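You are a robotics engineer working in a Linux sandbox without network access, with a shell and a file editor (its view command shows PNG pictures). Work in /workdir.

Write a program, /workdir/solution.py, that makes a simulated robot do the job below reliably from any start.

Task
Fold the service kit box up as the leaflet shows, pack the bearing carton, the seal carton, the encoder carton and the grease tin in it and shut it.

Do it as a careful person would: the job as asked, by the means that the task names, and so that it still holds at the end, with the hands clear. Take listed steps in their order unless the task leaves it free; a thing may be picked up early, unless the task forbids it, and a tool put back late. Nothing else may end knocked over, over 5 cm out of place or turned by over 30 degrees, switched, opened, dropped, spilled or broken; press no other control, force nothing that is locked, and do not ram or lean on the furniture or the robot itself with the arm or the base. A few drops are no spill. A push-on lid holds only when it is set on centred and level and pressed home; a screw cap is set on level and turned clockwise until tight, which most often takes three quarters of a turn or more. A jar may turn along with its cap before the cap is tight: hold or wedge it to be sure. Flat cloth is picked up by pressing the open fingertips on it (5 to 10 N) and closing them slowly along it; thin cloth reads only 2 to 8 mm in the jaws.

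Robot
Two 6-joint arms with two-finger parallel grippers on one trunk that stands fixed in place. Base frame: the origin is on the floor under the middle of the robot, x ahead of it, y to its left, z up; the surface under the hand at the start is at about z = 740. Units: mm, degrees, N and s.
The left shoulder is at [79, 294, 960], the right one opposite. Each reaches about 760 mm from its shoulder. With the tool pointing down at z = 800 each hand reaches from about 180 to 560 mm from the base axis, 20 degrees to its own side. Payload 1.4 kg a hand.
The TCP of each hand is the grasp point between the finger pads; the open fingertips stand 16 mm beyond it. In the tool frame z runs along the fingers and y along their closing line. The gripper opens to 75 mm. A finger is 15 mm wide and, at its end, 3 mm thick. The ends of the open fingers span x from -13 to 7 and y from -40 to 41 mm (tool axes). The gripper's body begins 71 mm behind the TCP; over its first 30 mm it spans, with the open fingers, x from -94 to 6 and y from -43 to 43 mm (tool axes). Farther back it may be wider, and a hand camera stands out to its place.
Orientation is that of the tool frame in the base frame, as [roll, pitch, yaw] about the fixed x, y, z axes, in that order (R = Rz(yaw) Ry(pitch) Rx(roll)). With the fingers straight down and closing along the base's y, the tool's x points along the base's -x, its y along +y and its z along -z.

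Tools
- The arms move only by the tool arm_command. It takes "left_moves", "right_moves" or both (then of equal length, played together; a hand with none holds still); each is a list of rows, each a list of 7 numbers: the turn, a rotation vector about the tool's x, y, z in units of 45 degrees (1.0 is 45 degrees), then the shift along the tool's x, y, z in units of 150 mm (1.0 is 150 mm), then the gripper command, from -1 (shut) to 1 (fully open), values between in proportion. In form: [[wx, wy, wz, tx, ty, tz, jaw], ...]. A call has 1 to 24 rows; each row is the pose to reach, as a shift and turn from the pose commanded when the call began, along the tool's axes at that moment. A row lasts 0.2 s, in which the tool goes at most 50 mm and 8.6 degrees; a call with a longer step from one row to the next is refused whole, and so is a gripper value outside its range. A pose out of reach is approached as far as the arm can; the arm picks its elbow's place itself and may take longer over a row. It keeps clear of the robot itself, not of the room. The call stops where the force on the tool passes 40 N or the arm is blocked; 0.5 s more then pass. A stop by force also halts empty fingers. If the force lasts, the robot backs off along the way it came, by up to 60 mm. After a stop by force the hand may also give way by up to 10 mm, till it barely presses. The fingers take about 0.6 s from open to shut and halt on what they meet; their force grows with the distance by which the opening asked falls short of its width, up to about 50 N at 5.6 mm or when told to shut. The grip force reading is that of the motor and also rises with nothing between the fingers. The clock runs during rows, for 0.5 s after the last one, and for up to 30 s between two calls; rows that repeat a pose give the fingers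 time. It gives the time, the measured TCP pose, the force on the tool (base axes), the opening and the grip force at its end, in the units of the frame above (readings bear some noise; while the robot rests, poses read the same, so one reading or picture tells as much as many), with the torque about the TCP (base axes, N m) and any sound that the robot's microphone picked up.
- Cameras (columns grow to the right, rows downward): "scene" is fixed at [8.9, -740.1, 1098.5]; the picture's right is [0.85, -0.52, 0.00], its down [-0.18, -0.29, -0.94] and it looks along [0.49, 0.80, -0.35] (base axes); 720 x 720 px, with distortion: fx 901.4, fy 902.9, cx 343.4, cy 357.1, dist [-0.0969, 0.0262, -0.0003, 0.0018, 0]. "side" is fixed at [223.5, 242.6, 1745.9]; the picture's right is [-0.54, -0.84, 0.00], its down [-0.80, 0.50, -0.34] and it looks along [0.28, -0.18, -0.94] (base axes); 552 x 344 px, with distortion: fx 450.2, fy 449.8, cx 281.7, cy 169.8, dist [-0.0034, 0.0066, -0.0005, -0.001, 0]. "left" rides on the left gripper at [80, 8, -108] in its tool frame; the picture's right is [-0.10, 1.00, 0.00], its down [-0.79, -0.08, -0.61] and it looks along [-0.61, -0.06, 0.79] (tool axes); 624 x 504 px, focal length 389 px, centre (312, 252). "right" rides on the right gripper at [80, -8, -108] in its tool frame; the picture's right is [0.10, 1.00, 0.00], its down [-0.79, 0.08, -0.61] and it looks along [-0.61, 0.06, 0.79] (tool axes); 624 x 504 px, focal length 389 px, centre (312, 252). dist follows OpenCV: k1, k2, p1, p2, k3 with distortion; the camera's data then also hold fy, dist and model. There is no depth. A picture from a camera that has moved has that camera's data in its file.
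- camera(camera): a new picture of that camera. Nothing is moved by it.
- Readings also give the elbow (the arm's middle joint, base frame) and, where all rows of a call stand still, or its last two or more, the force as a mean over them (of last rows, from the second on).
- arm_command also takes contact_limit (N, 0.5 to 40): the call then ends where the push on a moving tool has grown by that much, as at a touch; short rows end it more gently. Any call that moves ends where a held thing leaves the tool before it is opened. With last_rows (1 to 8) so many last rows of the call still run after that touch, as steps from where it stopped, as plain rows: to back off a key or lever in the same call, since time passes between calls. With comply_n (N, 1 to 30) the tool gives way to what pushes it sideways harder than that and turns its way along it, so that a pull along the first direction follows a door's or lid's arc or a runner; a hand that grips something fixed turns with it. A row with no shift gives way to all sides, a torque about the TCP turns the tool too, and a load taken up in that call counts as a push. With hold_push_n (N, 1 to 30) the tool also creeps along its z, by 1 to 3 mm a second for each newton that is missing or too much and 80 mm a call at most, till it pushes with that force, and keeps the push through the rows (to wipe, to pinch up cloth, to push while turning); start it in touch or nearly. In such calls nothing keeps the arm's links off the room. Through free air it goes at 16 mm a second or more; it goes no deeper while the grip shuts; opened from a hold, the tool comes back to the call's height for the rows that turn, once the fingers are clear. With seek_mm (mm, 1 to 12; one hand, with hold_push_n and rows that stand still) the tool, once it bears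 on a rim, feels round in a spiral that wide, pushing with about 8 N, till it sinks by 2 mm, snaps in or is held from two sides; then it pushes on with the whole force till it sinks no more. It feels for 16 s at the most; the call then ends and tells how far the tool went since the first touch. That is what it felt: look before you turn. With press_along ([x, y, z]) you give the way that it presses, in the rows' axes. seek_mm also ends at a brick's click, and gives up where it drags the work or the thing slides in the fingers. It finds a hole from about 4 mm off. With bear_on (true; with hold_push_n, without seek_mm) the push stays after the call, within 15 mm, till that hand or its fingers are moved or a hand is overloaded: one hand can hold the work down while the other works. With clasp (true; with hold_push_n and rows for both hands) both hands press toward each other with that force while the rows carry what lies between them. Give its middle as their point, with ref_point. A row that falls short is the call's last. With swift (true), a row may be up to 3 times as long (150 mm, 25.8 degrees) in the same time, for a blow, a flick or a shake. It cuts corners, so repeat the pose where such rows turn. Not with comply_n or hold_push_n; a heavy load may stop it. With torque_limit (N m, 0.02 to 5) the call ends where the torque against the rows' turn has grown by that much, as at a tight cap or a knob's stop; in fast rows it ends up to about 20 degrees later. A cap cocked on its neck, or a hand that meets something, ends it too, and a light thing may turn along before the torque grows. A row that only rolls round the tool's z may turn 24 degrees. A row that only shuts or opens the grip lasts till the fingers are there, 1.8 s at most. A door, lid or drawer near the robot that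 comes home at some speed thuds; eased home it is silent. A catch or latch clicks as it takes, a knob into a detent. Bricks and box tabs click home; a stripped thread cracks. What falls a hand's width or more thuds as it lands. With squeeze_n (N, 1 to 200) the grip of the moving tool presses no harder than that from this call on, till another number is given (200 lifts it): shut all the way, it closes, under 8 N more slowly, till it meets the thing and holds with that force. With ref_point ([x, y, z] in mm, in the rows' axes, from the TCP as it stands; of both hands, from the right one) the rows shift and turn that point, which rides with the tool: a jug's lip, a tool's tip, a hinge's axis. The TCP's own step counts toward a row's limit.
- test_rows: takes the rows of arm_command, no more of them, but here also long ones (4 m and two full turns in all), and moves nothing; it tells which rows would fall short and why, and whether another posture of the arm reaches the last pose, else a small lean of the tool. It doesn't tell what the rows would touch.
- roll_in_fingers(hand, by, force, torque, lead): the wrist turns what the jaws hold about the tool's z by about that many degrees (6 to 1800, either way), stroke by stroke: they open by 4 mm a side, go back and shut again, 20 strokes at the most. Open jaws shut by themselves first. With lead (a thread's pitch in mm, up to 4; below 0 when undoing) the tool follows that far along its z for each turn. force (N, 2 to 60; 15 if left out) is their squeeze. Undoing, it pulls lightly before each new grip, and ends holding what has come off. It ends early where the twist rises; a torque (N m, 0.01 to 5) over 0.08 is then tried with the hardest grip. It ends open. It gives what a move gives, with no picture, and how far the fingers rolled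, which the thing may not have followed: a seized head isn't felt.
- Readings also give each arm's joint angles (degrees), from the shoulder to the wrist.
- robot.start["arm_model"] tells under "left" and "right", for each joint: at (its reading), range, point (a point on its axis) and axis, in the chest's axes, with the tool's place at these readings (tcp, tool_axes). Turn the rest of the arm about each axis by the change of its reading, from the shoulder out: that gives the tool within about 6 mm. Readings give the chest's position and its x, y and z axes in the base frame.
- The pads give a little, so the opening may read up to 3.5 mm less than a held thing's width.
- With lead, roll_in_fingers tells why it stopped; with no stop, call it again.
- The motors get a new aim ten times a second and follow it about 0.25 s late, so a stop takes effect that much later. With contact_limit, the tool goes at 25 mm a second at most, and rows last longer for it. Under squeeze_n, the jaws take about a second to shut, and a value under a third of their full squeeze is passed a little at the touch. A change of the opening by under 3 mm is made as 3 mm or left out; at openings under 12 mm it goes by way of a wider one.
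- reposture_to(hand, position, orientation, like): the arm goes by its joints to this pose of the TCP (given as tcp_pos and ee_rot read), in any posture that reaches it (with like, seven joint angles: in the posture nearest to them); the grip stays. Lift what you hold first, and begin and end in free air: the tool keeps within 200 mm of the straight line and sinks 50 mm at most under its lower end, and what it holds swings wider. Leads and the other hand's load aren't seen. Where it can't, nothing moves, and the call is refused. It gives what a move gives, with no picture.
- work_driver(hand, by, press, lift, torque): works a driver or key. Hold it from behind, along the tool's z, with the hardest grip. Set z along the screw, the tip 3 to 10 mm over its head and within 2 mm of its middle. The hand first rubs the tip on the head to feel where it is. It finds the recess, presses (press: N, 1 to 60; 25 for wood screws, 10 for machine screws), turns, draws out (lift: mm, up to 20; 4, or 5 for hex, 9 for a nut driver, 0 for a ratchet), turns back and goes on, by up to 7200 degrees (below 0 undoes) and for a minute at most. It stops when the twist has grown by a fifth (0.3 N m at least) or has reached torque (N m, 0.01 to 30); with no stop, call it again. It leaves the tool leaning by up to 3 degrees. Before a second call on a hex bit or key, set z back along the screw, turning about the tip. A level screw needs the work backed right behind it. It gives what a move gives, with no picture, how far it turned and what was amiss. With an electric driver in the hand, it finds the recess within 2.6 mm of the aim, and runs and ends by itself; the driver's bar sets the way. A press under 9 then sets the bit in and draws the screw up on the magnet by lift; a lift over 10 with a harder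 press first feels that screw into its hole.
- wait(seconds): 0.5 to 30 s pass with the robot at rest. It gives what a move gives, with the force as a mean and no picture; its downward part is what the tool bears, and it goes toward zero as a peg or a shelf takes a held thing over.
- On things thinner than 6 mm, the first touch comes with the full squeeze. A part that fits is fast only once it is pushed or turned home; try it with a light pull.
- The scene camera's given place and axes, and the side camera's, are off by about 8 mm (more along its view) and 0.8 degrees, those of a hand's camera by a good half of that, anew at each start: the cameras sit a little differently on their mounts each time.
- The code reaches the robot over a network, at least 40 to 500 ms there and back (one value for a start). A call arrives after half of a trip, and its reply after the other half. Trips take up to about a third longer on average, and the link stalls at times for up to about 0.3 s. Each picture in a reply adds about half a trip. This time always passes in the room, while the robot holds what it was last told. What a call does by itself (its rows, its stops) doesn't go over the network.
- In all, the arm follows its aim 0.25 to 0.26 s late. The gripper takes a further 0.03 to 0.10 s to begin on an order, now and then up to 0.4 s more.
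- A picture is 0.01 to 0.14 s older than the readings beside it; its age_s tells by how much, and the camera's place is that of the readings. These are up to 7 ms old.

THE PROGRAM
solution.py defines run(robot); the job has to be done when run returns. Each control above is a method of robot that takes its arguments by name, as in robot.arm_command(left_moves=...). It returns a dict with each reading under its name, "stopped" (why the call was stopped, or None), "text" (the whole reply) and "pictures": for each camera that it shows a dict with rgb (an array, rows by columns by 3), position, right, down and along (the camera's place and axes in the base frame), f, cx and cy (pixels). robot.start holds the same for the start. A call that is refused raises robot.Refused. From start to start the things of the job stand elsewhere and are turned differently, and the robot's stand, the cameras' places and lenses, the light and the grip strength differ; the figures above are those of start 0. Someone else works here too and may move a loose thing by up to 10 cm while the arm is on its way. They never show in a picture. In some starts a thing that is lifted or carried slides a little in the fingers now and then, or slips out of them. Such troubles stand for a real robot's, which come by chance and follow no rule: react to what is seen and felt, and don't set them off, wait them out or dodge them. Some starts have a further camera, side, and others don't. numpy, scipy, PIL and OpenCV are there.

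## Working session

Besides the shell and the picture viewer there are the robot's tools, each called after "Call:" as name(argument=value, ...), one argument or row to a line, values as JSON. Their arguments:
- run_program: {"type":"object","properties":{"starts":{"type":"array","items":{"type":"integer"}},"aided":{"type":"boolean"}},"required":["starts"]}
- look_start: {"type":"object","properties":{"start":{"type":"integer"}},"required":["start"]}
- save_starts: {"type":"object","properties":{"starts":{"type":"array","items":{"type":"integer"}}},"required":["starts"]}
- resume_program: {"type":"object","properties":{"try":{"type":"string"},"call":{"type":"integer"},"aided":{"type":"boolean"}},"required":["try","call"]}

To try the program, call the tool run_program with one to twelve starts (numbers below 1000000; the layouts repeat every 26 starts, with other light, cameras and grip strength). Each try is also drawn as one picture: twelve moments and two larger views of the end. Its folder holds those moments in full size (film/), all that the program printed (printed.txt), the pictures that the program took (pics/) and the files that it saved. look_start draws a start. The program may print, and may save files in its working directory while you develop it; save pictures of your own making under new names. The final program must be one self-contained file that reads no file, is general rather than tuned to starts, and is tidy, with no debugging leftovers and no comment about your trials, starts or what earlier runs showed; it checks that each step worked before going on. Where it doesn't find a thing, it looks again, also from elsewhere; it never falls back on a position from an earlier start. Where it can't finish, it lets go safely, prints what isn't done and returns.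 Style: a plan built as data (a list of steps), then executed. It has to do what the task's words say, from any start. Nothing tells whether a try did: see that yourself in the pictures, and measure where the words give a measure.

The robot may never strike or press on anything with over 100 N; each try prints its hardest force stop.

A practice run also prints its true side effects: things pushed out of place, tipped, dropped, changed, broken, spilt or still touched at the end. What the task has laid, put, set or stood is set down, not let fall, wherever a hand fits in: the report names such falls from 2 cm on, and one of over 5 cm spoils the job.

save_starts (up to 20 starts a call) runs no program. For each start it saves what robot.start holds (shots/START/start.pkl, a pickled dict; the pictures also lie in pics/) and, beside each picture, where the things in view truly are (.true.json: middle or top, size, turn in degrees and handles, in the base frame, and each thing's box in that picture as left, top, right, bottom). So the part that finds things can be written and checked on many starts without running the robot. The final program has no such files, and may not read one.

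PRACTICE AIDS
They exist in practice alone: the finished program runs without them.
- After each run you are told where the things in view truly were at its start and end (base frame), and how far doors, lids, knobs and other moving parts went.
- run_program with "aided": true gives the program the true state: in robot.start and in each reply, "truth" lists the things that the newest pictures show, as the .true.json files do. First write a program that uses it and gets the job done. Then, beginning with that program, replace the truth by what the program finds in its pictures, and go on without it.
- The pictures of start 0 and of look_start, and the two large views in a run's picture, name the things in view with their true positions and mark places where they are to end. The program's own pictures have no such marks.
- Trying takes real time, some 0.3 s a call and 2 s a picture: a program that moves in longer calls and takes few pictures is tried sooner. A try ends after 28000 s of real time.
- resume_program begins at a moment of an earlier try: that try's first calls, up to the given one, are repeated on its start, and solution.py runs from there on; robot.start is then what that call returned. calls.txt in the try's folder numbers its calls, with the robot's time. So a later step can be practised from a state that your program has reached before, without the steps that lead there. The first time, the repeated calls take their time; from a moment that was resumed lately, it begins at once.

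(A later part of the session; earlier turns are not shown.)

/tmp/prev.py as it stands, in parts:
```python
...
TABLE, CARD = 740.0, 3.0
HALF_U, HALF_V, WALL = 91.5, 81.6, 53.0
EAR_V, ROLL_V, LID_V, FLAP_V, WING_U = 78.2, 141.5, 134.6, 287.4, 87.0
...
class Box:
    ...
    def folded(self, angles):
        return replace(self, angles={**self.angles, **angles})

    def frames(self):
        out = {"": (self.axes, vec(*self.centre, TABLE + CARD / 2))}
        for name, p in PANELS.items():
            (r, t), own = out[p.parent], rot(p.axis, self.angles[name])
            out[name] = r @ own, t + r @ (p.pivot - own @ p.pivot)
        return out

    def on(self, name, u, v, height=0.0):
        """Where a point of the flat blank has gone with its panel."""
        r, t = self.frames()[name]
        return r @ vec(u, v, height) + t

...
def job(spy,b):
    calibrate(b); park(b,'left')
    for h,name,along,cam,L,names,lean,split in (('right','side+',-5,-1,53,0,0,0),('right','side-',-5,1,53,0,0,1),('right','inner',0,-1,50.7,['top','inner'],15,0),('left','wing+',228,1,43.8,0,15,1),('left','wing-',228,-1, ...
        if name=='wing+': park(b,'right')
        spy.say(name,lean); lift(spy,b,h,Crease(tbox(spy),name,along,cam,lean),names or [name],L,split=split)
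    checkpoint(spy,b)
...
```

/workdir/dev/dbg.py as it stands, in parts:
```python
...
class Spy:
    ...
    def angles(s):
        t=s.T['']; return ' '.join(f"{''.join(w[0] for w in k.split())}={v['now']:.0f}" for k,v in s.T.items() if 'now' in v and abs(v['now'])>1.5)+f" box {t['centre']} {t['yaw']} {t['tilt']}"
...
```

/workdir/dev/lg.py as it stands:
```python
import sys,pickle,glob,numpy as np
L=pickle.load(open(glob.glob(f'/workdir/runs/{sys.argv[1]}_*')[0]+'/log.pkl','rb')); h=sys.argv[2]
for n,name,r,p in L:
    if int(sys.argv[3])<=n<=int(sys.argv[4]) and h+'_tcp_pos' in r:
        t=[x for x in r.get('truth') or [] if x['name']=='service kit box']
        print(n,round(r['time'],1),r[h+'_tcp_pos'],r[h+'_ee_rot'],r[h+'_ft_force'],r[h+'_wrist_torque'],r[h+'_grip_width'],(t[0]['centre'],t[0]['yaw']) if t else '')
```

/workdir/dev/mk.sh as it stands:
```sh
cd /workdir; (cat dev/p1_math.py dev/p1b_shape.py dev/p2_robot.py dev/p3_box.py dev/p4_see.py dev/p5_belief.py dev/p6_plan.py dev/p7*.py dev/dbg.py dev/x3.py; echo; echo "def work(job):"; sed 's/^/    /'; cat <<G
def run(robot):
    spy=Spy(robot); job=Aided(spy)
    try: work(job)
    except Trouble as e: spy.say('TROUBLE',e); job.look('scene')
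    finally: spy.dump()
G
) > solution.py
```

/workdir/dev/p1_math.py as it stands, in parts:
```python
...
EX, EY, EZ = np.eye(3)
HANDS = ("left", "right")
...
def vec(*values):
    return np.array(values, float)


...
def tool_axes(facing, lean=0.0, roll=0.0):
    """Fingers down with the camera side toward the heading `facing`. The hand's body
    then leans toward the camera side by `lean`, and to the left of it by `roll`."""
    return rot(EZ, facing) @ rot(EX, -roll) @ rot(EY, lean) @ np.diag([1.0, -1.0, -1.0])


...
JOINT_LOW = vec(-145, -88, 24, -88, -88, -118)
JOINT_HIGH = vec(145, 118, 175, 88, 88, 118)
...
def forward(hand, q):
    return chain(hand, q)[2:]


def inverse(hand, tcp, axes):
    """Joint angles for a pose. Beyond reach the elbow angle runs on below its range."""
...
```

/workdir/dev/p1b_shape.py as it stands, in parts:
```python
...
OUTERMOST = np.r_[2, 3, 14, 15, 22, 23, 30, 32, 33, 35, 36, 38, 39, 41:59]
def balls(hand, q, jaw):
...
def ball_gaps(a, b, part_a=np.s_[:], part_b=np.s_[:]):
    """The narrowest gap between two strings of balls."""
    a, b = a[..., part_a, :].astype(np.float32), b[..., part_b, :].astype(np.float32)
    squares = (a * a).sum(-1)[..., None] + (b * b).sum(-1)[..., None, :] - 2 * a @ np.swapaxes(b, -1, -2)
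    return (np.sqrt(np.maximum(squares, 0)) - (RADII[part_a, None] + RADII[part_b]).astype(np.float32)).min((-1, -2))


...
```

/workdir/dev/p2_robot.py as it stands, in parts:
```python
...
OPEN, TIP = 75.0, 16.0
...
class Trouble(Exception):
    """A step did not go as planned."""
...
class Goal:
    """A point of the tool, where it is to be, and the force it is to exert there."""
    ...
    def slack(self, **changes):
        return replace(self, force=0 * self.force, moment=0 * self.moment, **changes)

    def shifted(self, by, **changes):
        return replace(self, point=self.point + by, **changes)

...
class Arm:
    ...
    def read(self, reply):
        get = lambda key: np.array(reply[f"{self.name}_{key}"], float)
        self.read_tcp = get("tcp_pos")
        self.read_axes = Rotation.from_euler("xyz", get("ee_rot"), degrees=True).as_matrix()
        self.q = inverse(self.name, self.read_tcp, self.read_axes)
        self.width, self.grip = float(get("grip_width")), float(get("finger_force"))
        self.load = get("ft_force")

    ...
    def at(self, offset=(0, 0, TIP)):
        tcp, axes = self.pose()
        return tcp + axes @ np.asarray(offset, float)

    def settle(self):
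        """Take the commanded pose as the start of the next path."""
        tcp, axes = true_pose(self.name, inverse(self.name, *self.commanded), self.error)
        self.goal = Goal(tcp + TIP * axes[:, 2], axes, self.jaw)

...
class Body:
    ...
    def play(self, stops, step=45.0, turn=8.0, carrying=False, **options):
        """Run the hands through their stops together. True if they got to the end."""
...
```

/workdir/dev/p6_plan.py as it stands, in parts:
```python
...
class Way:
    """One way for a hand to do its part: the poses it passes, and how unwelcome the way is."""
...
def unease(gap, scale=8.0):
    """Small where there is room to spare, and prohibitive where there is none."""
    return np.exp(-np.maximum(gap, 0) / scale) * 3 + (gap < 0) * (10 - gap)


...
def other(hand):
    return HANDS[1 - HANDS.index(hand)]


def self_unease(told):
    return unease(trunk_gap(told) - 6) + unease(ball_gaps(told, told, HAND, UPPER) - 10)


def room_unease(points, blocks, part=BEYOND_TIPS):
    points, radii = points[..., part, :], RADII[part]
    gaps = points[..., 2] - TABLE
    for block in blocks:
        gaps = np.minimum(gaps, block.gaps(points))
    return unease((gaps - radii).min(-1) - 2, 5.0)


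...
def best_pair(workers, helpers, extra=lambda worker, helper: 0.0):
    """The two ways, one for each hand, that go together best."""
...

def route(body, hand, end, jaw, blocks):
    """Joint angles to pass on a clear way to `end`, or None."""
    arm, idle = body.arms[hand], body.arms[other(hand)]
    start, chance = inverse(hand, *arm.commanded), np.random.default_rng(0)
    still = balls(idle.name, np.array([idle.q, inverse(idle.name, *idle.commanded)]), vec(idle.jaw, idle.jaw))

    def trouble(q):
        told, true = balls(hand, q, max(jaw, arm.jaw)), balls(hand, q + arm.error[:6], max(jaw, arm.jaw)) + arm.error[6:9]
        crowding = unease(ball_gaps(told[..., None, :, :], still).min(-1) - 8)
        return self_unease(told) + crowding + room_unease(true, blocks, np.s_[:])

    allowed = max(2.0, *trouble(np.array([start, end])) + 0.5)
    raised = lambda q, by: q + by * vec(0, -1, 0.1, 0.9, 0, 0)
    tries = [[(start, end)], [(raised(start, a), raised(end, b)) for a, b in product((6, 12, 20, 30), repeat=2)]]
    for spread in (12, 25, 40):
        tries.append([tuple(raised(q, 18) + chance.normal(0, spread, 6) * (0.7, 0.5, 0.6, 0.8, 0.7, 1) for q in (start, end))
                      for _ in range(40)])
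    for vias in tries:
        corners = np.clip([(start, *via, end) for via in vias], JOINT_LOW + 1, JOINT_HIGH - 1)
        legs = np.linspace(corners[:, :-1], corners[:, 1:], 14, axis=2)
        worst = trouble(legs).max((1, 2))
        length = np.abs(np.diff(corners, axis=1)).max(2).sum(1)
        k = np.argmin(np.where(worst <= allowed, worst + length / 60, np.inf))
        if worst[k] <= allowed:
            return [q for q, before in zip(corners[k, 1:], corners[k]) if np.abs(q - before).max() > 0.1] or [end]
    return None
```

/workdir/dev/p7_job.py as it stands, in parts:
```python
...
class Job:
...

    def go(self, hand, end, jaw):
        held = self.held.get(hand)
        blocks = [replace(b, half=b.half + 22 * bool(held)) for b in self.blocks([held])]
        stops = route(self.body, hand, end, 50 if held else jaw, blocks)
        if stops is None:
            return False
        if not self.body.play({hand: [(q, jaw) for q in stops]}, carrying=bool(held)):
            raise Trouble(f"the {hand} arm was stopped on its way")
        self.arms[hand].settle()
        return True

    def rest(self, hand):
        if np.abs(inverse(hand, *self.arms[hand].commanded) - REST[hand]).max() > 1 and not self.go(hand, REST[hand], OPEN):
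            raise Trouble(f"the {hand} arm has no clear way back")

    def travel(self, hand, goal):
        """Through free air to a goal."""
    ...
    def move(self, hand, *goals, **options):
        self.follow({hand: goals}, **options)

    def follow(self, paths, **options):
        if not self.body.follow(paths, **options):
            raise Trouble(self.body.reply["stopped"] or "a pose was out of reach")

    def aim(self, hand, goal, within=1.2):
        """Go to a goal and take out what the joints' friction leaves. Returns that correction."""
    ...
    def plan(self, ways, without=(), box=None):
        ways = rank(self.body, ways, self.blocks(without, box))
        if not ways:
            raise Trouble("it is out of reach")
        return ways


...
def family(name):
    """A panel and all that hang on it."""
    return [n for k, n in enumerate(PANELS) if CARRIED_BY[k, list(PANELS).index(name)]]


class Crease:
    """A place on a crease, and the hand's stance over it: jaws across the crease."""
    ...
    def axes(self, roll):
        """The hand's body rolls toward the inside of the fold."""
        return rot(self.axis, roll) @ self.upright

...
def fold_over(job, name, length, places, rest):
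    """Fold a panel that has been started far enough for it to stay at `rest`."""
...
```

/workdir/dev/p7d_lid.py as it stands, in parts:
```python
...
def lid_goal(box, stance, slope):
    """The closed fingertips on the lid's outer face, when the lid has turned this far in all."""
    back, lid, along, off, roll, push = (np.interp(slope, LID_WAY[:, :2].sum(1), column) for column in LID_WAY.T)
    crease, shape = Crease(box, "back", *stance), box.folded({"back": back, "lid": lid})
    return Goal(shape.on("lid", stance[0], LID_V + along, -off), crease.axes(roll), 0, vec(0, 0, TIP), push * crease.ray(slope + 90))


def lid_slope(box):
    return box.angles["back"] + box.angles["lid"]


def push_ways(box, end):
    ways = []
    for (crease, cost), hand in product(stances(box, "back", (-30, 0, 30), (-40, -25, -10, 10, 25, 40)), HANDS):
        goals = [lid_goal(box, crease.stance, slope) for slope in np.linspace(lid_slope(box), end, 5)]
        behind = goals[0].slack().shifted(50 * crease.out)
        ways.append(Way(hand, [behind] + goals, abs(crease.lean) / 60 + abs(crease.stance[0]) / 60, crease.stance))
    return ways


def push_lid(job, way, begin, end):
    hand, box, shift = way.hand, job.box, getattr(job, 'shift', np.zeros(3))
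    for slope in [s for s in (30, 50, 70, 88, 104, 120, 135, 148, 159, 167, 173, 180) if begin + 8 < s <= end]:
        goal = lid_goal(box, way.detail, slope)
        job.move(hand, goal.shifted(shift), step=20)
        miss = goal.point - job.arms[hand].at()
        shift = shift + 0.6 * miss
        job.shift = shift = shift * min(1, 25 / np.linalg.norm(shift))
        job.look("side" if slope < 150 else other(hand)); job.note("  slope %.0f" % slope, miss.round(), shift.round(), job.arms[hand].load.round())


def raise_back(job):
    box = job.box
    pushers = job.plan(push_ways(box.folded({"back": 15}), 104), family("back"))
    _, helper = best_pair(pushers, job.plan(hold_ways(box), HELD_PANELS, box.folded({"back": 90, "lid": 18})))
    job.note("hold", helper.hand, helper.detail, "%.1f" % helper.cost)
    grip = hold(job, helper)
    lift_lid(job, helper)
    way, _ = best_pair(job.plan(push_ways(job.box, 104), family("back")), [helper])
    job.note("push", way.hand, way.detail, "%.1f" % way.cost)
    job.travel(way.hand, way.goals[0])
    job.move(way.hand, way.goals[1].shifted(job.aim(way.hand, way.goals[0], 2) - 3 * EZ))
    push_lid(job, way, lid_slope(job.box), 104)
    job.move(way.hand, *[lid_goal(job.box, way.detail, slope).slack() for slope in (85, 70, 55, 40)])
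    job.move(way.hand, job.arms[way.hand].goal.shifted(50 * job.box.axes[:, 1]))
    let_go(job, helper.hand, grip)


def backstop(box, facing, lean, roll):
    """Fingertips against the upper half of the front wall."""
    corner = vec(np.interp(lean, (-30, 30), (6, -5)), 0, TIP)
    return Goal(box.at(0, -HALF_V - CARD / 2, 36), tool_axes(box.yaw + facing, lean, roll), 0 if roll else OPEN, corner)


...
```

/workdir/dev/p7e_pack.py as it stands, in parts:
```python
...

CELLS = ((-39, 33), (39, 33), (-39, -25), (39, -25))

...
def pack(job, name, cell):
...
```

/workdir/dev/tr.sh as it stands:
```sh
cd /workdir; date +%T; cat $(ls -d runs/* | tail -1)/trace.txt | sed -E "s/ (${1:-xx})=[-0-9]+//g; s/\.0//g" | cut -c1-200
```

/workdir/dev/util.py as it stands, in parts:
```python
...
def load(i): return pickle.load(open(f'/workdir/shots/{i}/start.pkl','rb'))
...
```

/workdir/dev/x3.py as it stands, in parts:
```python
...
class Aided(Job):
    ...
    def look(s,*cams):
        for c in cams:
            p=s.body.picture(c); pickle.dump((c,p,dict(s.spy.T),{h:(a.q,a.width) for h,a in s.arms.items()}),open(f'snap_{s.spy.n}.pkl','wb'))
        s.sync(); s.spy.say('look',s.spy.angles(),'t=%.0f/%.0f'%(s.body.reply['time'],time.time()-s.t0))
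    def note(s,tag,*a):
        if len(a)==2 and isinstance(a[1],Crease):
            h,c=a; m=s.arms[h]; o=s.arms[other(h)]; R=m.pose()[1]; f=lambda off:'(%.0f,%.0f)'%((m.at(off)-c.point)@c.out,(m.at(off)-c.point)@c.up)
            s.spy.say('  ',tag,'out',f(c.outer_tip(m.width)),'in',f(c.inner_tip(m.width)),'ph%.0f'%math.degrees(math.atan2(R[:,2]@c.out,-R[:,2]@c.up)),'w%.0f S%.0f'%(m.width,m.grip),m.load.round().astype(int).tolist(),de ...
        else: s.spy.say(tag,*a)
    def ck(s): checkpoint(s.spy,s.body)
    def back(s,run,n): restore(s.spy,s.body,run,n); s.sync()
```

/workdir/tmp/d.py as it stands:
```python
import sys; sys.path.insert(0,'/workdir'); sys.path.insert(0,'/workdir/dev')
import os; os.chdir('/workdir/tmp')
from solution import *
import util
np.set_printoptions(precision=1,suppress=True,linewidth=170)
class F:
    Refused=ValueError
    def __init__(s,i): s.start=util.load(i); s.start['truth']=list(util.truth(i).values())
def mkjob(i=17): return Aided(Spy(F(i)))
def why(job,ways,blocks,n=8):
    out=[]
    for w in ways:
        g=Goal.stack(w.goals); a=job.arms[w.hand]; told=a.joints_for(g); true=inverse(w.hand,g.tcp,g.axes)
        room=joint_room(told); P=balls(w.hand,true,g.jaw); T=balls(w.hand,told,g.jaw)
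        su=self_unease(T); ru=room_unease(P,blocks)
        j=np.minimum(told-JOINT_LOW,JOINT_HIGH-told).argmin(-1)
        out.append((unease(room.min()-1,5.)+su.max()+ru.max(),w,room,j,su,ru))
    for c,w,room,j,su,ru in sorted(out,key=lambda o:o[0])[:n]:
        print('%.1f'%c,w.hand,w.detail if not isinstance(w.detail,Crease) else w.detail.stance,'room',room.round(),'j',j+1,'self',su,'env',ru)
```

```bash
cd /workdir; python3 - <<'E'
s=open('dev/p7d_lid.py').read()
i=s.index('def backstop(')
s=s[:i]+'''FRONT_LEAN, FLAP_SPOT, TUCK_SLOPE = 54.0, 24.0, 157.0


def from_front(box, point, force=np.zeros(3)):
    """The open hand leans so far that its fingers' sloping edges stand upright."""
    return Goal(point, tool_axes(box.yaw - 90, FRONT_LEAN), OPEN, vec(-1, 0, TIP), force)


def tuck_path(box):
    """The fingertips fold the flap under and take it down behind the front wall."""
    path, rest = [], box.angles["flap"]
    for lid, flap, push in ((TUCK_SLOPE - 90, rest, 0), (68, rest + 8, 2), (69, rest + 22, 6), (70, 98, 10), (70, 113, 15), (79, 104, 15)):
        shape = box.folded({"back": 90, "lid": lid, "flap": flap})
        inward = shape.frames()["flap"][0][:, 2]
        path.append(from_front(box, shape.on("flap", 0, FLAP_V + FLAP_SPOT, -CARD / 2), push * inward - min(push / 3, 3) * EZ))
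    return path


def from_behind(box, stance, push=0.0):
    return Goal(box.at(stance[0], HALF_V + 4, 42), Crease(box, "back", *stance).axes(-45), 0, vec(0, 0, TIP), -push * box.axes[:, 1])


def shut(job):
    box, ahead = job.box, -job.box.axes[:, 1]
    stop, tucks = from_front(box, box.at(0, -HALF_V - CARD / 2, 36)), tuck_path(box)
    stops = [Way(hand, [stop.shifted(35 * ahead), stop, tucks[0], tucks[-1]]) for hand in HANDS]
    way, helper = best_pair(job.plan(push_ways(box, 180), family("back")), job.plan(stops, family("back")))
    job.note("shut", way.hand, way.detail, "%.1f %.1f" % (way.cost, helper.cost))
    job.travel(helper.hand, helper.goals[0])
    job.look(helper.hand)
    stop = replace(stop, point=job.box.at(0, -HALF_V - CARD / 2, 36))
    job.move(helper.hand, stop.shifted(job.aim(helper.hand, stop.shifted(10 * ahead)) - ahead), step=8)
    job.travel(way.hand, way.goals[0])
    job.look(helper.hand)
    job.move(way.hand, way.goals[1].shifted(-6 * EZ))
    push_lid(job, way, lid_slope(job.box), 135)
    job.ck()
    tuck(job, way, helper)


def tuck(job, way, helper):
    box, ahead, front, rear = job.box, -job.box.axes[:, 1], helper.hand, way.hand
    rel = lambda h: ((job.arms[h].at(job.arms[h].goal.offset) - job.box.at(0, 0)) @ box.axes).round().tolist()
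    def report(tag):
        job.look("side"); job.note("   ", tag, rel(front), rel(rear), job.arms[front].load.round(), job.arms[rear].load.round())
    path = tuck_path(box)
    waiting = path[0].shifted(25 * ahead + 12 * EZ)
    job.move(front, job.arms[front].goal.shifted(25 * ahead), waiting)
    push_lid(job, way, 135, 159)
    off = job.arms[rear].at() - lid_goal(box, way.detail, TUCK_SLOPE).point
    off -= box.axes[:, 0] * (off @ box.axes[:, 0])
    shift = job.aim(front, path[0].shifted(off + 6 * ahead + 8 * EZ))
    job.move(front, path[0].shifted(off + shift), path[1].shifted(off + shift), step=8)
    report("landed")
    behind = from_behind(box, way.detail)
    lifted = job.arms[rear].goal.slack().shifted(15 * EZ)
    job.move(rear, lifted, behind.shifted(55 * EZ - 15 * ahead), behind.shifted(-15 * ahead))
    report("handed")
    back_shift = job.aim(rear, behind.shifted(-12 * ahead))
    job.move(rear, behind.shifted(back_shift), step=10)
    report("backed")
    for goal in path[2:]:
        job.follow({front: [goal.shifted(shift)], rear: [from_behind(box, way.detail, -goal.force @ ahead).shifted(back_shift)]}, step=12)
        shift = shift + 0.6 * (goal.point - job.arms[front].at(goal.offset)) * EZ
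        report("arc")
    free = goal.slack().shifted(shift)
    job.follow({front: [free, free.shifted(40 * ahead)], rear: [behind.shifted(back_shift), behind.shifted(-15 * ahead)]}, step=12)
    report("free")
    home = lid_goal(box, way.detail, 180).slack()
    job.move(rear, behind.shifted(60 * EZ - 15 * ahead), home.shifted(50 * EZ))
    job.move(rear, home, replace(home, force=-12 * EZ), step=12, hold=3)
    report("home")
    job.move(rear, home, home.shifted(70 * EZ))
    report("off")
'''
s=s.replace("(30, 50, 70, 88, 104, 120, 135, 148, 159, 167, 173, 180)","(30, 50, 70, 88, 104, 120, 135, 148, 157)")
open('dev/p7d_lid.py','w').write(s)
s=open('dev/p7e_pack.py').read()
s=s.replace("CELLS = ((-39, 33), (39, 33), (-39, -25), (39, -25))","CELLS = {'encoder carton': (-39, 33), 'grease tin': (40, 36), 'seal carton': (40, -29), 'bearing carton': (-40, -33)}")
open('dev/p7e_pack.py','w').write(s)
E
cat > tmp/body.txt <<'E'
job.back('055',410)
fold_over(job,'wing-',43.8,(205,228,250),90)
fold_over(job,'wing+',43.8,(205,228,250),90)
raise_back(job)
job.rest('left'); job.rest('right'); job.look('scene')
for name,cell in CELLS.items(): pack(job,name,cell)
job.rest('left'); job.rest('right'); job.look('scene','side')
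job.ck(); job.shift=np.zeros(3)
shut(job)
job.rest('left'); job.rest('right'); job.look('scene','side')
job.ck()
E
bash dev/mk.sh < tmp/body.txt; OMP_NUM_THREADS=1 python3 dev/fake.py 17 055 410 | tail -20
```

```text
410 fold wing- left (250, 1, 15) 0.3
435 fold wing+ left (250, -1, -10) 1.1
460 hold right ('front', (40, 1, 15)) 0.1
466 lift lid left ((25, -1, 42), 55) 0.8
476 TROUBLE it is out of reach
 4 s
```

Call:
resume_program(
  try="055_start17",
  call=410,
  aided=true,
)

```text
start 17: the program ran to its end; ended at 912 s after 144 calls; force stops 0; side effects: none; picture: runs/064_start17/film.png
truly, at the start (base frame, mm): service kit box middle [391.0, -77.0, 741.0], turned 0.0 degrees; bearing carton middle [302.0, -438.0, 748.0], turned 109.0 degrees; service kit box inside top [391.0, -75.0, 743.0], turned 0.0 degrees; seal carton middle [438.0, -441.0, 748.0], turned -105.0 degrees; encoder carton middle [551.0, 367.0, 749.0], turned 67.0 degrees; grease tin middle [265.0, 311.0, 749.0], turned 45.0 degrees; service kit box left back ear middle [273.0, 31.0, 741.0], turned to 0.0 degrees (shut 90.0, open 0.0); service kit box left lid wing middle [284.0, 138.0, 741.0], turned to 0.0 degrees (shut 90.0, open 0.0); service kit box back wall middle [391.0, 31.0, 741.0], turned to -0.0 degrees (shut 90.0, open 0.0); service kit box left side middle [272.0, -76.0, 741.0], turned to 0.0 degrees (shut 90.0, open 0.0); service kit box lid middle [391.0, 134.0, 741.0], turned to 0.0 degrees (shut 90.0, open 0.0); service kit box left front ear middle [272.0, -184.0, 741.0], turned to -0.0 degrees (shut 90.0, open 0.0); service kit box front wall middle [390.0, -185.0, 741.0], turned to -0.0 degrees (shut 90.0, open 0.0); service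 kit box wall top middle [390.0, -215.0, 741.0], turned to -0.0 degrees (shut 90.0, open 0.0); service kit box inner wall middle [390.0, -244.0, 741.0], turned to -0.0 degrees (shut 90.0, open 0.0); service kit box lid flap middle [391.0, 233.0, 741.0], turned to 0.0 degrees (shut 90.0, open 0.0)
truly, at the end (base frame, mm): service kit box middle [419.0, -124.0, 741.0], turned -3.0 degrees; bearing carton middle [384.0, -155.0, 751.0], turned -97.0 degrees; service kit box inside top [420.0, -122.0, 743.0], turned -3.0 degrees; seal carton middle [464.0, -156.0, 751.0], turned 84.0 degrees; encoder carton middle [379.0, -88.0, 752.0], turned -93.0 degrees; grease tin middle [458.0, -84.0, 752.0], turned 27.0 degrees; service kit box wall top middle [416.0, -202.0, 795.0], turned to 77.9 degrees (shut 90.0, open 0.0); service kit box lid flap middle [433.0, 177.0, 787.0], turned to 34.7 degrees (shut 90.0, open 0.0); service kit box left front ear middle [354.0, -200.0, 767.0], turned to 89.6 degrees (shut 90.0, open 0.0); service kit box front wall middle [416.0, -206.0, 768.0], turned to 89.6 degrees (shut 90.0, open 0.0); service kit box inner wall middle [416.0, -199.0, 770.0], turned to 101.1 degrees (shut 90.0, open 0.0); service kit box right front ear middle [478.0, -205.0, 768.0], turned to 89.6 degrees (shut 90.0, open 0.0); service kit box left lid wing middle [342.0, 90.0, 782.0], turned to 89.6 degrees (shut 90.0, open 0.0); service kit box left side middle [329.0, -120.0, 768.0], turned to 91.0 degrees (shut 90.0, open 0.0); service kit box lid middle [429.0, 85.0, 762.0], turned to -2.2 degrees (shut 90.0, open 0.0); service kit box right side middle [511.0, -128.0, 768.0], turned to 90.5 degrees (shut 90.0, open 0.0)
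truly, parts that move: service kit box left back ear turns from 90 (shut) to 0 (open) degrees: 0 at the start, 0 to 90.1 on the way, 89.8 at the end; service kit box left lid wing turns from 90 (shut) to 0 (open) degrees: 0 at the start, 0 to 157.3 on the way, 89.6 at the end; service kit box back wall turns from 90 (shut) to 0 (open) degrees: -0 at the start, -0.1 to 10.2 on the way, 10.2 at the end; service kit box left side turns from 90 (shut) to 0 (open) degrees: 0 at the start, 0 to 91.2 on the way, 91 at the end; service kit box lid turns from 90 (shut) to 0 (open) degrees: 0 at the start, -8.3 to 12.7 on the way, -2.2 at the end; service kit box left front ear turns from 90 (shut) to 0 (open) degrees: -0 at the start, -0 to 89.6 on the way, 89.6 at the end; service kit box front wall turns from 90 (shut) to 0 (open) degrees: -0 at the start, -0 to 90.5 on the way, 89.6 at the end; service kit box wall top turns from 90 (shut) to 0 (open) degrees: -0 at the start, -0 to 80.4 on the way, 77.9 at the end
```

```bash
cd /workdir; bash dev/tr.sh 'lfe|rfe|fw|wt|iw|ls|rs|lbe|rbe' | cut -c1-150
```

```text
04:38:07
410 fold wing- left (250, 1, 15) 0.3
412 look llw=81 lf=68 rlw=85 box [395, -105, 742] 2 0 t=700/2
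416    stand out (26,-2) in (-49,-3) ph1 w75 S0 [0, 1, 9] 25mm 5° | [1, -1, 0] llw=81 lf=68 rlw=85 [395, -105, 742] 2
418 look llw=151 lf=68 rlw=85 box [395, -106, 742] 2 0 t=709/6
418    to 155 w23 out (-28,12) in (-46,-2) ph38 w23 S0 [2, 0, 16] 49mm 9° | [0, 0, 0] llw=151 lf=68 rlw=85 [395, -106, 742] 2
420 look llw=86 lf=67 rlw=85 box [395, -106, 742] 2 0 t=712/7
424    stand out (28,-2) in (-47,-3) ph1 w75 S0 [0, 1, 12] 24mm 5° | [2, 0, 1] llw=86 lf=67 rlw=85 [395, -106, 742] 2
426 look llw=157 lf=67 rlw=85 box [394, -106, 742] 2 0 t=721/11
426    to 159 w19.7 out (-29,9) in (-44,-2) ph36 w19 S0 [1, -1, 16] 47mm 9° | [1, 0, 1] llw=157 lf=67 rlw=85 [394, -106, 742] 2
428 look llw=90 lf=67 rlw=85 box [394, -106, 742] 2 0 t=725/13
428 fold wing+ left (250, -1, -10) 1.1
430 look llw=90 lf=67 rlw=85 box [394, -106, 742] 2 0 t=727/14
434    stand out (28,-3) in (-47,-2) ph-1 w75 S0 [4, -2, 8] 23mm 2° | [0, 0, 1] llw=90 lf=67 rlw=85 [394, -106, 742] 2
436 look llw=90 lf=67 rlw=154 box [395, -106, 742] 2 0 t=736/18
436    to 155 w21.9 out (-32,7) in (-49,-5) ph36 w21 S0 [1, 2, 19] 86mm 18° | [1, 1, 0] llw=90 lf=67 rlw=154 [395, -106, 742] 2
438 look llw=90 lf=67 rlw=87 box [394, -106, 742] 2 0 t=739/20
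438 hold right ('front', (40, 1, 15)) 0.1
440 look llw=90 lf=67 rlw=87 box [394, -106, 742] 2 0 t=742/22
446 lift lid left ((25, -1, 42), 55) 0.8
448 look llw=90 lf=67 rlw=87 box [394, -112, 741] 2 0 t=755/30
458 look llw=90 bw=51 l=12 lf=65 rlw=87 box [394, -112, 741] 2 0 t=769/40
460 look llw=90 bw=20 lf=68 rlw=87 box [394, -112, 741] 2 0 t=773/43
460 push left (0, -1, 10) 0.3
465    ! stopped in row 2 (left hand): the held thing left the tool; the commanded pose is now the measured one
468 look llw=90 bw=8 l=-3 lf=35 rlw=87 box [408, -126, 742] -3 0 t=786/53
468   slope 30 [2. 1. 0.] [1. 1. 0.] [-0.  0. -2.]
470 look llw=90 bw=8 l=-3 lf=35 rlw=87 box [408, -126, 742] -3 0 t=788/55
470   slope 50 [ 0. -1. -1.] [ 1.  0. -1.] [ 2. -1. -3.]
472 look llw=90 bw=8 l=-3 lf=35 rlw=87 box [408, -126, 742] -3 0 t=790/56
472   slope 70 [ 2.  2. -0.] [ 2.  1. -1.] [ 0. -0. -2.]
474 look llw=90 bw=8 l=-3 lf=35 rlw=87 box [408, -126, 742] -3 0 t=791/57
474   slope 88 [ 0.  4. -4.] [ 2.  4. -3.] [-5.  3.  0.]
476 look llw=90 bw=8 l=-3 lf=35 rlw=87 box [408, -126, 742] -3 0 t=793/59
476   slope 104 [-1. -1.  0.] [ 2.  3. -3.] [-3.  2. -1.]
482 look llw=90 bw=11 l=-2 lf=35 rlw=87 box [419, -124, 741] -3 0 t=803/64
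482 pack encoder carton left (180, 15, np.float64(46)) (90, 15) 0.2 1.8
484 look llw=90 bw=11 l=-2 lf=35 rlw=87 box [419, -124, 741] -3 0 t=806/65
488   gripped 45.4 46 [550. 368. 741.] [-1.4  0.1  0.6]
492 look llw=90 bw=10 l=-2 lf=35 rlw=87 box [419, -124, 741] -3 0 t=821/72
495   set 45.4 [-4.  4. -3.] [ 5.4 -4.8  3.4]
498 look llw=90 bw=10 l=-2 lf=35 rlw=87 box [419, -124, 741] -3 0 t=828/76
498   at [-42.  34.   9.]
498 pack grease tin left (60, 30, np.float64(46)) (90, 30) 0.7 1.8
500 look llw=90 bw=11 l=-2 lf=35 rlw=87 box [419, -124, 741] -3 0 t=832/78
505   gripped 44.5 46 [265. 311. 743.] [0.2 0.2 0.3]
508 look llw=90 bw=10 l=-2 lf=35 rlw=87 box [419, -124, 741] -3 0 t=845/82
512   set 44.5 [-4.  4. -1.] [-7.6  5.6  6.1]
515 look llw=90 bw=10 l=-2 lf=35 rlw=87 box [419, -124, 741] -3 0 t=852/86
515   at [37. 42.  9.]
515 pack seal carton right (180, 0, np.float64(46)) (270, 0) 0.1 1.5
518 look llw=90 bw=11 l=-2 lf=35 rlw=87 box [419, -124, 741] -3 0 t=860/89
523   gripped 45.8 46 [ 443. -441.  744.] [0.6 1.  0.6]
526 look llw=90 bw=10 l=-2 lf=35 rlw=87 box [419, -124, 741] -3 0 t=874/94
530   set 45.8 [ 5. -2.  2.] [-3.5 -1.9  6.5]
533 look llw=90 bw=10 l=-2 lf=35 rlw=87 box [419, -124, 741] -3 0 t=881/98
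533   at [ 47. -30.   8.]
533 pack bearing carton right (0, 0, np.float64(44)) (270, 0) 0.1 1.6
535 look llw=90 bw=11 l=-2 lf=35 rlw=87 box [419, -124, 741] -3 0 t=886/100
540   gripped 44.5 44 [ 305. -437.  743.] [-1.   0.6  0.3]
543 look llw=90 bw=10 l=-2 lf=35 rlw=87 box [419, -124, 741] -3 0 t=900/106
547   set 43.5 [ 6. -0.  1.] [-2.2 -1.3  6. ]
550 look llw=90 bw=10 l=-2 lf=35 rlw=87 box [419, -124, 741] -3 0 t=908/109
550   at [-33. -33.   8.]
553 look llw=90 bw=11 l=-2 lf=35 rlw=87 box [419, -124, 741] -3 0 t=911/111
553 CHECKPOINT 553
553 TROUBLE it is out of reach
554 look llw=90 bw=11 l=-2 lf=35 rlw=87 box [419, -124, 741] -3 0 t=911/113
```

```bash
cd /workdir; python3 dev/lg.py 064 left 456 469 | cut -c1-220; sed -n '455,470p' runs/064_start17/calls.txt | cut -c1-200; ls runs/064_start17/pics | tr '\n' ' '; ls runs/064_start17/film; cat dev/sheet.py
```

```text
456 768.3 [396.3, 42.9, 947.2] [139.9, 32.9, 158.0] [-1.6, 4.3, -0.3] [-0.04, 0.0, 0.0] 2.6 ([394.0, -112.0, 741.0], 2.0)
457 769.2 [396.3, 40.3, 947.7] [139.1, 32.7, 157.7] [-0.7, 3.1, -0.4] [-0.03, 0.11, 0.02] 2.6 ([394.0, -112.0, 741.0], 2.0)
459 773.3 [358.2, 153.2, 899.2] [-169.3, 41.6, -170.8] [1.9, -1.1, -0.6] [-0.07, -0.05, -0.04] 36.5 ([394.0, -112.0, 741.0], 2.0)
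461 779.2 [377.1, 219.8, 798.1] [-106.9, 5.9, -165.8] [-2.1, 6.9, 1.4] [0.07, -0.16, -0.1] 2.2 ([407.0, -126.0, 741.0], -4.0)
462 780.0 [377.1, 219.8, 798.0] [-106.9, 5.9, -165.8] [-2.3, 7.1, 1.2] [0.05, -0.1, -0.09] 2.2 ([407.0, -126.0, 741.0], -4.0)
463 781.4 [377.2, 217.6, 796.6] [-108.2, 5.2, -166.2] [-3.3, 8.9, 0.5] [0.15, -0.24, -0.18] 2.6 ([408.0, -127.0, 741.0], -4.0)
464 782.7 [377.0, 208.6, 801.3] [-108.3, 5.0, -167.6] [-2.6, 6.2, -0.3] [0.25, -0.23, -0.2] 4.2 ([408.0, -127.0, 741.0], -4.0)
465 784.2 [372.2, 145.4, 812.3] [-104.9, 3.7, -168.6] [0.7, 0.6, 0.5] [0.01, 0.02, -0.02] 0.3 ([408.0, -126.0, 742.0], -4.0)
466 785.1 [370.1, 147.6, 812.8] [-106.7, 3.1, -168.8] [-0.5, -1.1, -4.5] [-0.12, -0.05, -0.05] 0.3 ([408.0, -126.0, 742.0], -4.0)
467 786.2 [373.2, 146.0, 837.0] [-106.6, 3.4, -168.9] [-0.4, 0.3, -2.0] [0.0, -0.08, -0.03] 0.3 ([408.0, -126.0, 742.0], -3.0)
469 788.0 [375.6, 109.9, 887.7] [-108.3, 3.7, -169.6] [2.0, -1.0, -3.4] [0.01, -0.07, -0.02] 0.3 ([408.0, -126.0, 742.0], -3.0)
455 767.5 s arm_command
456 768.3 s arm_command
457 769.2 s arm_command
458 769.3 s camera
459 773.3 s arm_command
460 773.4 s camera
461 779.2 s arm_command
462 780.0 s arm_command
463 781.4 s arm_command
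464 782.7 s arm_command
465 784.2 s arm_command
466 785.1 s arm_command
467 786.2 s arm_command
468 786.5 s camera
469 788.0 s arm_command
470 788.1 s camera
475_scene.json 475_scene.png 477_left.json 477_left.png 483_left.json 483_left.png 485_left.json 485_left.png 491_left.json 491_left.png 493_left.json 493_left.png 495_left.json 495_left.png 502_left.json 502_left.png 504_left.json 504_left.png 506_right.json 506_right.png 514_left.json 514_left.png 524_left.json 524_left.png 526_side.json 526_side.png 535_side.json 535_side.png 537_side.json 537_side.png 539_side.json 539_side.png 541_side.json 541_side.png 543_side.json 543_side.png 549_scene.json 549_scene.png 551_left.json 551_left.png 559_left.json 559_left.png 565_left.json 565_left.png 567_left.json 567_left.png 575_left.json 575_left.png 583_left.json 583_left.png 586_right.json 586_right.png 594_right.json 594_right.png 601_right.json 601_right.png 603_right.json 603_right.png 612_right.json 612_right.png 619_right.json 619_right.png 621_scene.json 621_scene.png 622_side.json 622_side.png 623_scene.json 623_scene.png 00_696s.png
01_697s.png
02_736s.png
03_736s.png
04_779s.png
05_803s.png
06_846s.png
07_891s.png
08_911s.png
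09_911s.png
10_912s.png
11_912s.png
import sys,glob,cv2,numpy as np,re
run=sorted(glob.glob(f'/workdir/runs/{sys.argv[1]}*'))[-1]; pat=sys.argv[2] if len(sys.argv)>2 else ''
lo=int(sys.argv[3]) if len(sys.argv)>3 else 1; hi=int(sys.argv[4]) if len(sys.argv)>4 else 99999
W=int(sys.argv[5]) if len(sys.argv)>5 else 600; C=int(sys.argv[6]) if len(sys.argv)>6 else 3
fs=[f for f in glob.glob(run+'/pics/*.png') if re.search(pat,f.split('/')[-1]) and lo<=int(f.split('/')[-1].split('_')[0])<=hi]
fs.sort(key=lambda f:int(f.split('/')[-1].split('_')[0]))
ims=[]
for f in fs:
    im=cv2.imread(f); s=W/im.shape[1]; im=cv2.resize(im,None,fx=s,fy=s,interpolation=cv2.INTER_AREA); im=im[:,:W]
    cv2.putText(im,f.split('/')[-1][:-4],(5,18),0,0.6,(0,255,255),2); ims.append(im)
rows=[]
for i in range(0,len(ims),C):
    r=ims[i:i+C]; H=max(x.shape[0] for x in r); o=np.zeros((H,W*C,3),np.uint8)
    for k,x in enumerate(r): o[:x.shape[0],k*W:k*W+x.shape[1]]=x
    rows.append(o)
cv2.imwrite('/workdir/tmp/s.png',np.vstack(rows)); print(run,len(ims))
```

```bash
cd /workdir; python3 - <<'E'
s=open('dev/p6_plan.py').read()
i=s.index('def route(')
s=s[:i]+'''def route(body, hand, end, jaw, blocks):
    """Joint angles to pass on a clear way to `end`, or None."""
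    arm, idle = body.arms[hand], body.arms[other(hand)]
    start, chance = inverse(hand, *arm.commanded), np.random.default_rng(0)
    still = balls(idle.name, np.array([idle.q, inverse(idle.name, *idle.commanded)]), vec(idle.jaw, idle.jaw))

    def trouble(q):
        told, true = balls(hand, q, jaw), balls(hand, q + arm.error[:6], jaw) + arm.error[6:9]
        crowding = unease(ball_gaps(told[..., None, :, :], still, OUTERMOST, OUTERMOST).min(-1) - 12)
        return self_unease(told) + crowding + room_unease(true, blocks, np.s_[:])

    def excess(q):
        """Only near its ends may the way be as tight as they are."""
        allowed = 1.5
        for tight, pose in zip(trouble(np.array([start, end])), (start, end)):
            near = np.linalg.norm(forward(hand, q)[0] - forward(hand, pose)[0], axis=-1) < 25
            allowed = np.maximum(allowed, (tight + 0.5) * near)
        return trouble(q) - allowed

    raised = lambda q, by: q + by * vec(0, -1, 0.1, 0.9, 0, 0)
    tries = [[(start, end)], [(raised(start, a), raised(end, b)) for a, b in product((6, 12, 20, 30), repeat=2)]]
    for spread in (8, 12, 25, 40):
        tries.append([tuple(raised(q, 14) + chance.normal(0, spread, 6) * (0.7, 0.5, 0.6, 0.8, 0.7, 1) for q in (start, end))
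                      for _ in range(30)])
    for vias in tries:
        corners = np.clip([(start, *via, end) for via in vias], JOINT_LOW + 1, JOINT_HIGH - 1)
        worst = excess(np.linspace(corners[:, :-1], corners[:, 1:], 12, axis=2)).max((1, 2))
        length = np.abs(np.diff(corners, axis=1)).max(2).sum(1)
        for k in np.argsort(worst + length / 60):
            if worst[k] <= 0 and excess(np.linspace(corners[k, :-1], corners[k, 1:], 60, axis=1)).max() <= 0.3:
                return [q for q, before in zip(corners[k, 1:], corners[k]) if np.abs(q - before).max() > 0.1] or [end]
    return None
'''
open('dev/p6_plan.py','w').write(s)
s=open('dev/p7_job.py').read()
old=s[s.index('    def go(self'):s.index('    def rest(self')]
s=s.replace(old,'''    def go(self, hand, end, jaw):
        """The jaws close before the way, or open after it."""
        arm, held = self.arms[hand], self.held.get(hand)
        blocks, narrow = [replace(b, half=b.half + 22 * bool(held)) for b in self.blocks([held])], min(jaw, arm.jaw)
        way = route(self.body, hand, end, arm.width if held else narrow, blocks)
        if way is None:
            return False
        stops = [(inverse(hand, *arm.commanded), narrow)] * (narrow < arm.jaw) + [(q, narrow) for q in way] + [(end, jaw)] * (narrow < jaw)
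        if not self.body.play({hand: stops}, carrying=bool(held)):
            raise Trouble(f"the {hand} arm was stopped on its way")
        arm.settle()
        return True

''')
s=s.replace("[(inverse(hand, *arm.commanded), narrow)] * (narrow < arm.jaw)","[(inverse(hand, *arm.commanded), narrow)] * int(narrow < arm.jaw)").replace("* (narrow < jaw)","* int(narrow < jaw)")
open('dev/p7_job.py','w').write(s)
s=open('dev/p7d_lid.py').read()
s=s.replace("behind = goals[0].slack().shifted(50 * crease.out)","behind = goals[0].slack().shifted(85 * crease.out)")
s=s.replace("job.move(way.hand, job.arms[way.hand].goal.shifted(50 * job.box.axes[:, 1]))","job.move(way.hand, job.arms[way.hand].goal.shifted(70 * job.box.axes[:, 1]))")
open('dev/p7d_lid.py','w').write(s)
E
cat > tmp/body.txt <<'E'
job.back('055',410)
fold_over(job,'wing-',43.8,(205,228,250),90)
fold_over(job,'wing+',43.8,(205,228,250),90)
job.ck()
raise_back(job)
job.rest('left'); job.rest('right'); job.look('scene')
assert job.box.angles['back']>25
for name,cell in CELLS.items(): pack(job,name,cell)
job.rest('left'); job.rest('right'); job.look('scene','side')
job.ck(); job.shift=np.zeros(3)
shut(job)
job.rest('left'); job.rest('right'); job.look('scene','side')
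job.ck()
E
bash dev/mk.sh < tmp/body.txt; OMP_NUM_THREADS=1 python3 dev/fake.py 17 055 410 | tail -20
```

```text
410 fold wing- left (250, 1, 15) 0.3
435 fold wing+ left (250, -1, -10) 1.1
460 CHECKPOINT 460
460 hold right ('front', (40, 1, 15)) 0.1
466 lift lid left ((25, -1, 42), 55) 0.8
476 TROUBLE it is out of reach
 6 s
```

Call:
resume_program(
  try="055_start17",
  call=410,
  aided=true,
)

```text
start 17: the program ran to its end; ended at 940 s after 156 calls; force stops 0; side effects: none; picture: runs/065_start17/film.png
truly, at the start (base frame, mm): service kit box middle [391.0, -77.0, 741.0], turned 0.0 degrees; bearing carton middle [302.0, -438.0, 748.0], turned 109.0 degrees; service kit box inside top [391.0, -75.0, 743.0], turned 0.0 degrees; seal carton middle [438.0, -441.0, 748.0], turned -105.0 degrees; encoder carton middle [551.0, 367.0, 749.0], turned 67.0 degrees; grease tin middle [265.0, 311.0, 749.0], turned 45.0 degrees; service kit box left back ear middle [273.0, 31.0, 741.0], turned to 0.0 degrees (shut 90.0, open 0.0); service kit box left lid wing middle [284.0, 138.0, 741.0], turned to 0.0 degrees (shut 90.0, open 0.0); service kit box back wall middle [391.0, 31.0, 741.0], turned to -0.0 degrees (shut 90.0, open 0.0); service kit box left side middle [272.0, -76.0, 741.0], turned to 0.0 degrees (shut 90.0, open 0.0); service kit box lid middle [391.0, 134.0, 741.0], turned to 0.0 degrees (shut 90.0, open 0.0); service kit box left front ear middle [272.0, -184.0, 741.0], turned to -0.0 degrees (shut 90.0, open 0.0); service kit box front wall middle [390.0, -185.0, 741.0], turned to -0.0 degrees (shut 90.0, open 0.0); service kit box wall top middle [390.0, -215.0, 741.0], turned to -0.0 degrees (shut 90.0, open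 0.0); service kit box inner wall middle [390.0, -244.0, 741.0], turned to -0.0 degrees (shut 90.0, open 0.0); service kit box lid flap middle [391.0, 233.0, 741.0], turned to 0.0 degrees (shut 90.0, open 0.0)
truly, at the end (base frame, mm): service kit box middle [394.0, -113.0, 741.0], turned 2.0 degrees; bearing carton middle [355.0, -148.0, 751.0], turned -91.0 degrees; service kit box inside top [394.0, -111.0, 743.0], turned 2.0 degrees; seal carton middle [433.0, -142.0, 751.0], turned 92.0 degrees; encoder carton middle [352.0, -85.0, 752.0], turned -88.0 degrees; grease tin middle [430.0, -79.0, 752.0], turned -118.0 degrees; service kit box lid flap middle [385.0, 136.0, 877.0], turned to 67.5 degrees (shut 90.0, open 0.0); service kit box wall top middle [396.0, -192.0, 795.0], turned to 79.3 degrees (shut 90.0, open 0.0); service kit box front wall middle [397.0, -195.0, 768.0], turned to 89.6 degrees (shut 90.0, open 0.0); service kit box inner wall middle [396.0, -188.0, 770.0], turned to 99.8 degrees (shut 90.0, open 0.0); service kit box left lid wing middle [300.0, 65.0, 832.0], turned to 89.7 degrees (shut 90.0, open 0.0); service kit box lid middle [387.0, 76.0, 813.0], turned to -0.2 degrees (shut 90.0, open 0.0); service kit box left side middle [303.0, -116.0, 768.0], turned to 91.0 degrees (shut 90.0, open 0.0); service kit box right lid wing middle [475.0, 71.0, 832.0], turned to 89.1 degrees (shut 90.0, open 0.0); service kit box right side middle [485.0, -110.0, 768.0], turned to 90.5 degrees (shut 90.0, open 0.0); service kit box left back ear middle [329.0, -37.0, 767.0], turned to 90.0 degrees (shut 90.0, open 0.0)
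truly, parts that move: service kit box left back ear turns from 90 (shut) to 0 (open) degrees: 0 at the start, 0 to 90.1 on the way, 90 at the end; service kit box left lid wing turns from 90 (shut) to 0 (open) degrees: 0 at the start, 0 to 156.9 on the way, 89.7 at the end; service kit box back wall turns from 90 (shut) to 0 (open) degrees: -0 at the start, -0.1 to 34 on the way, 33.8 at the end; service kit box left side turns from 90 (shut) to 0 (open) degrees: 0 at the start, 0 to 91.2 on the way, 91 at the end; service kit box lid turns from 90 (shut) to 0 (open) degrees: 0 at the start, -0.6 to 13.2 on the way, -0.2 at the end; service kit box left front ear turns from 90 (shut) to 0 (open) degrees: -0 at the start, -0 to 89.6 on the way, 89.6 at the end; service kit box front wall turns from 90 (shut) to 0 (open) degrees: -0 at the start, -0 to 90.4 on the way, 89.6 at the end; service kit box wall top turns from 90 (shut) to 0 (open) degrees: -0 at the start, -0 to 80.4 on the way, 79.3 at the end
```

```bash
cd /workdir; bash dev/tr.sh 'lfe|rfe|fw|wt|iw|ls|rs|lbe|rbe|llw|rlw' | cut -c1-130 | awk '$1>436' | grep -v "gripped\|  set \|pack "
```

```text
438 look lf=67 box [394, -107, 742] 2 0 t=740/23
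442    stand out (28,-3) in (-47,-3) ph-1 w75 S0 [-2, 0, 10] 23mm 2° | [1, 0, 1] lf=67 [394, -107, 742] 2
444 look lf=67 box [394, -107, 742] 2 0 t=749/27
444    to 159 w19.6 out (-32,6) in (-49,-5) ph35 w20 S0 [2, 2, 19] 87mm 18° | [1, 1, 0] lf=67 [394, -107, 742] 2
446 look lf=67 box [393, -108, 742] 2 0 t=752/28
446 CHECKPOINT 446
446 hold right ('front', (40, 1, 15)) 0.1
448 look lf=67 box [393, -108, 742] 2 0 t=757/31
454 lift lid left ((25, -1, 30), 48) 1.6
456 look lf=67 box [394, -113, 741] 2 0 t=772/41
466 look bw=43 l=13 lf=64 box [394, -113, 742] 2 0 t=786/51
468 look bw=15 lf=68 box [394, -113, 741] 2 0 t=790/54
468 push left (0, -1, 10) 0.4
475 look bw=27 l=3 lf=68 box [394, -113, 741] 2 0 t=802/63
475   slope 30 [0. 1. 3.] [0. 1. 2.] [ 4.  2. -4.]
477 look bw=42 l=8 lf=68 box [394, -113, 742] 2 0 t=804/65
477   slope 50 [ 1. -1.  2.] [ 1. -0.  2.] [ 1. -0. -2.]
479 look bw=60 l=10 lf=68 box [394, -113, 742] 2 0 t=806/66
479   slope 70 [ 2. -0.  0.] [ 3. -0.  3.] [-1.  0. -2.]
481 look bw=78 l=10 lf=68 box [394, -113, 742] 2 0 t=807/68
481   slope 88 [ 0.  1. -7.] [ 3. -0. -1.] [-5.  3. -0.]
483 look bw=91 l=13 lf=68 box [394, -113, 741] 2 0 t=809/69
483   slope 104 [-0. -0. -2.] [ 3. -0. -2.] [-6.  5. -1.]
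489 look bw=35 lf=68 box [394, -113, 741] 2 0 t=821/75
491 look bw=35 lf=68 box [394, -113, 741] 2 0 t=824/77
500 look bw=34 lf=68 box [394, -113, 741] 2 0 t=840/84
507 look bw=34 lf=68 box [394, -113, 741] 2 0 t=847/87
507   at [-41.  29.   9.]
510 look bw=34 lf=68 box [394, -113, 741] 2 0 t=854/91
519 look bw=34 lf=68 box [394, -113, 741] 2 0 t=870/97
526 look bw=34 lf=68 box [394, -113, 741] 2 0 t=877/101
526   at [37. 33.  9.]
529 look bw=35 lf=68 box [394, -113, 741] 2 0 t=885/104
538 look bw=34 lf=68 box [394, -113, 741] 2 0 t=900/110
545 look bw=34 lf=68 box [394, -113, 741] 2 0 t=908/114
545   at [ 38. -31.   8.]
547 look bw=35 lf=68 box [394, -113, 741] 2 0 t=914/116
555 look bw=34 lf=68 box [394, -113, 741] 2 0 t=927/122
562 look bw=34 lf=68 box [394, -113, 741] 2 0 t=935/126
562   at [-40. -34.   8.]
565 look bw=35 lf=68 box [394, -113, 741] 2 0 t=939/128
565 CHECKPOINT 565
565 TROUBLE the two hands do not both get there
566 look bw=35 lf=68 box [394, -113, 741] 2 0 t=939/130
```

```bash
cd /workdir/tmp; cat > e.py <<'E'
from d import *
job=mkjob(); job.back('065',565); box=job.box; ahead=-box.axes[:,1]
stop, tucks = from_front(box, box.at(0, -HALF_V - CARD / 2, 36)), tuck_path(box)
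stops = [Way(hand, [stop.shifted(35 * ahead), stop, tucks[0], tucks[-1]]) for hand in HANDS]
why(job,stops,job.blocks(family('back')))
P=job.plan(push_ways(box,180),family('back')); H=job.plan(stops,family('back'))
for w in P[:6]:
    print(w.hand,w.detail,w.cost)
    for h in H:
        if h.hand!=w.hand: print(ball_gaps(w.balls[:,None],h.balls[None],OUTERMOST,OUTERMOST).round()[:6,:4])
    break
E
OMP_NUM_THREADS=1 python3 e.py
```

```text
0.6 right None room [ 9. 19. 20. 23.] j [6 6 6 6] self [0. 0. 0. 0.] env [0. 0. 0. 0.]
109.0 left None room [-94. -84. -83. -77.] j [3 3 3 3] self [0.  0.  0.  0.9] env [0. 0. 0. 0.]
left (0, -1, 10) 0.3381288655111799
[[443. 409. 412. 364.]
 [356. 322. 327. 280.]
 [272. 238. 229. 195.]
 [167. 135. 119.  90.]
 [ 94.  61.  72.  45.]
 [ 66.  32.  18.  16.]]
```

```bash
cd /workdir; python3 - <<'E'
s=open('dev/p7d_lid.py').read()
s=s.replace("stop, tucks[0], tucks[-1]])","stop, tucks[0], tucks[-1].slack()])").replace("job.plan(push_ways(box, 180), family(\"back\")), job.plan(stops","job.plan(push_ways(box, TUCK_SLOPE), family(\"back\")), job.plan(stops")
open('dev/p7d_lid.py','w').write(s)
E
cat > tmp/body.txt <<'E'
job.back('065',565)
shut(job)
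job.rest('left'); job.rest('right'); job.look('scene','side')
job.ck()
E
bash dev/mk.sh < tmp/body.txt; OMP_NUM_THREADS=1 python3 dev/fake.py 17 065 565 | tail -20
```

```text
565 shut left (0, -1, 10) 0.3 0.6
584 CHECKPOINT 584
616 CHECKPOINT 616
 2 s
```

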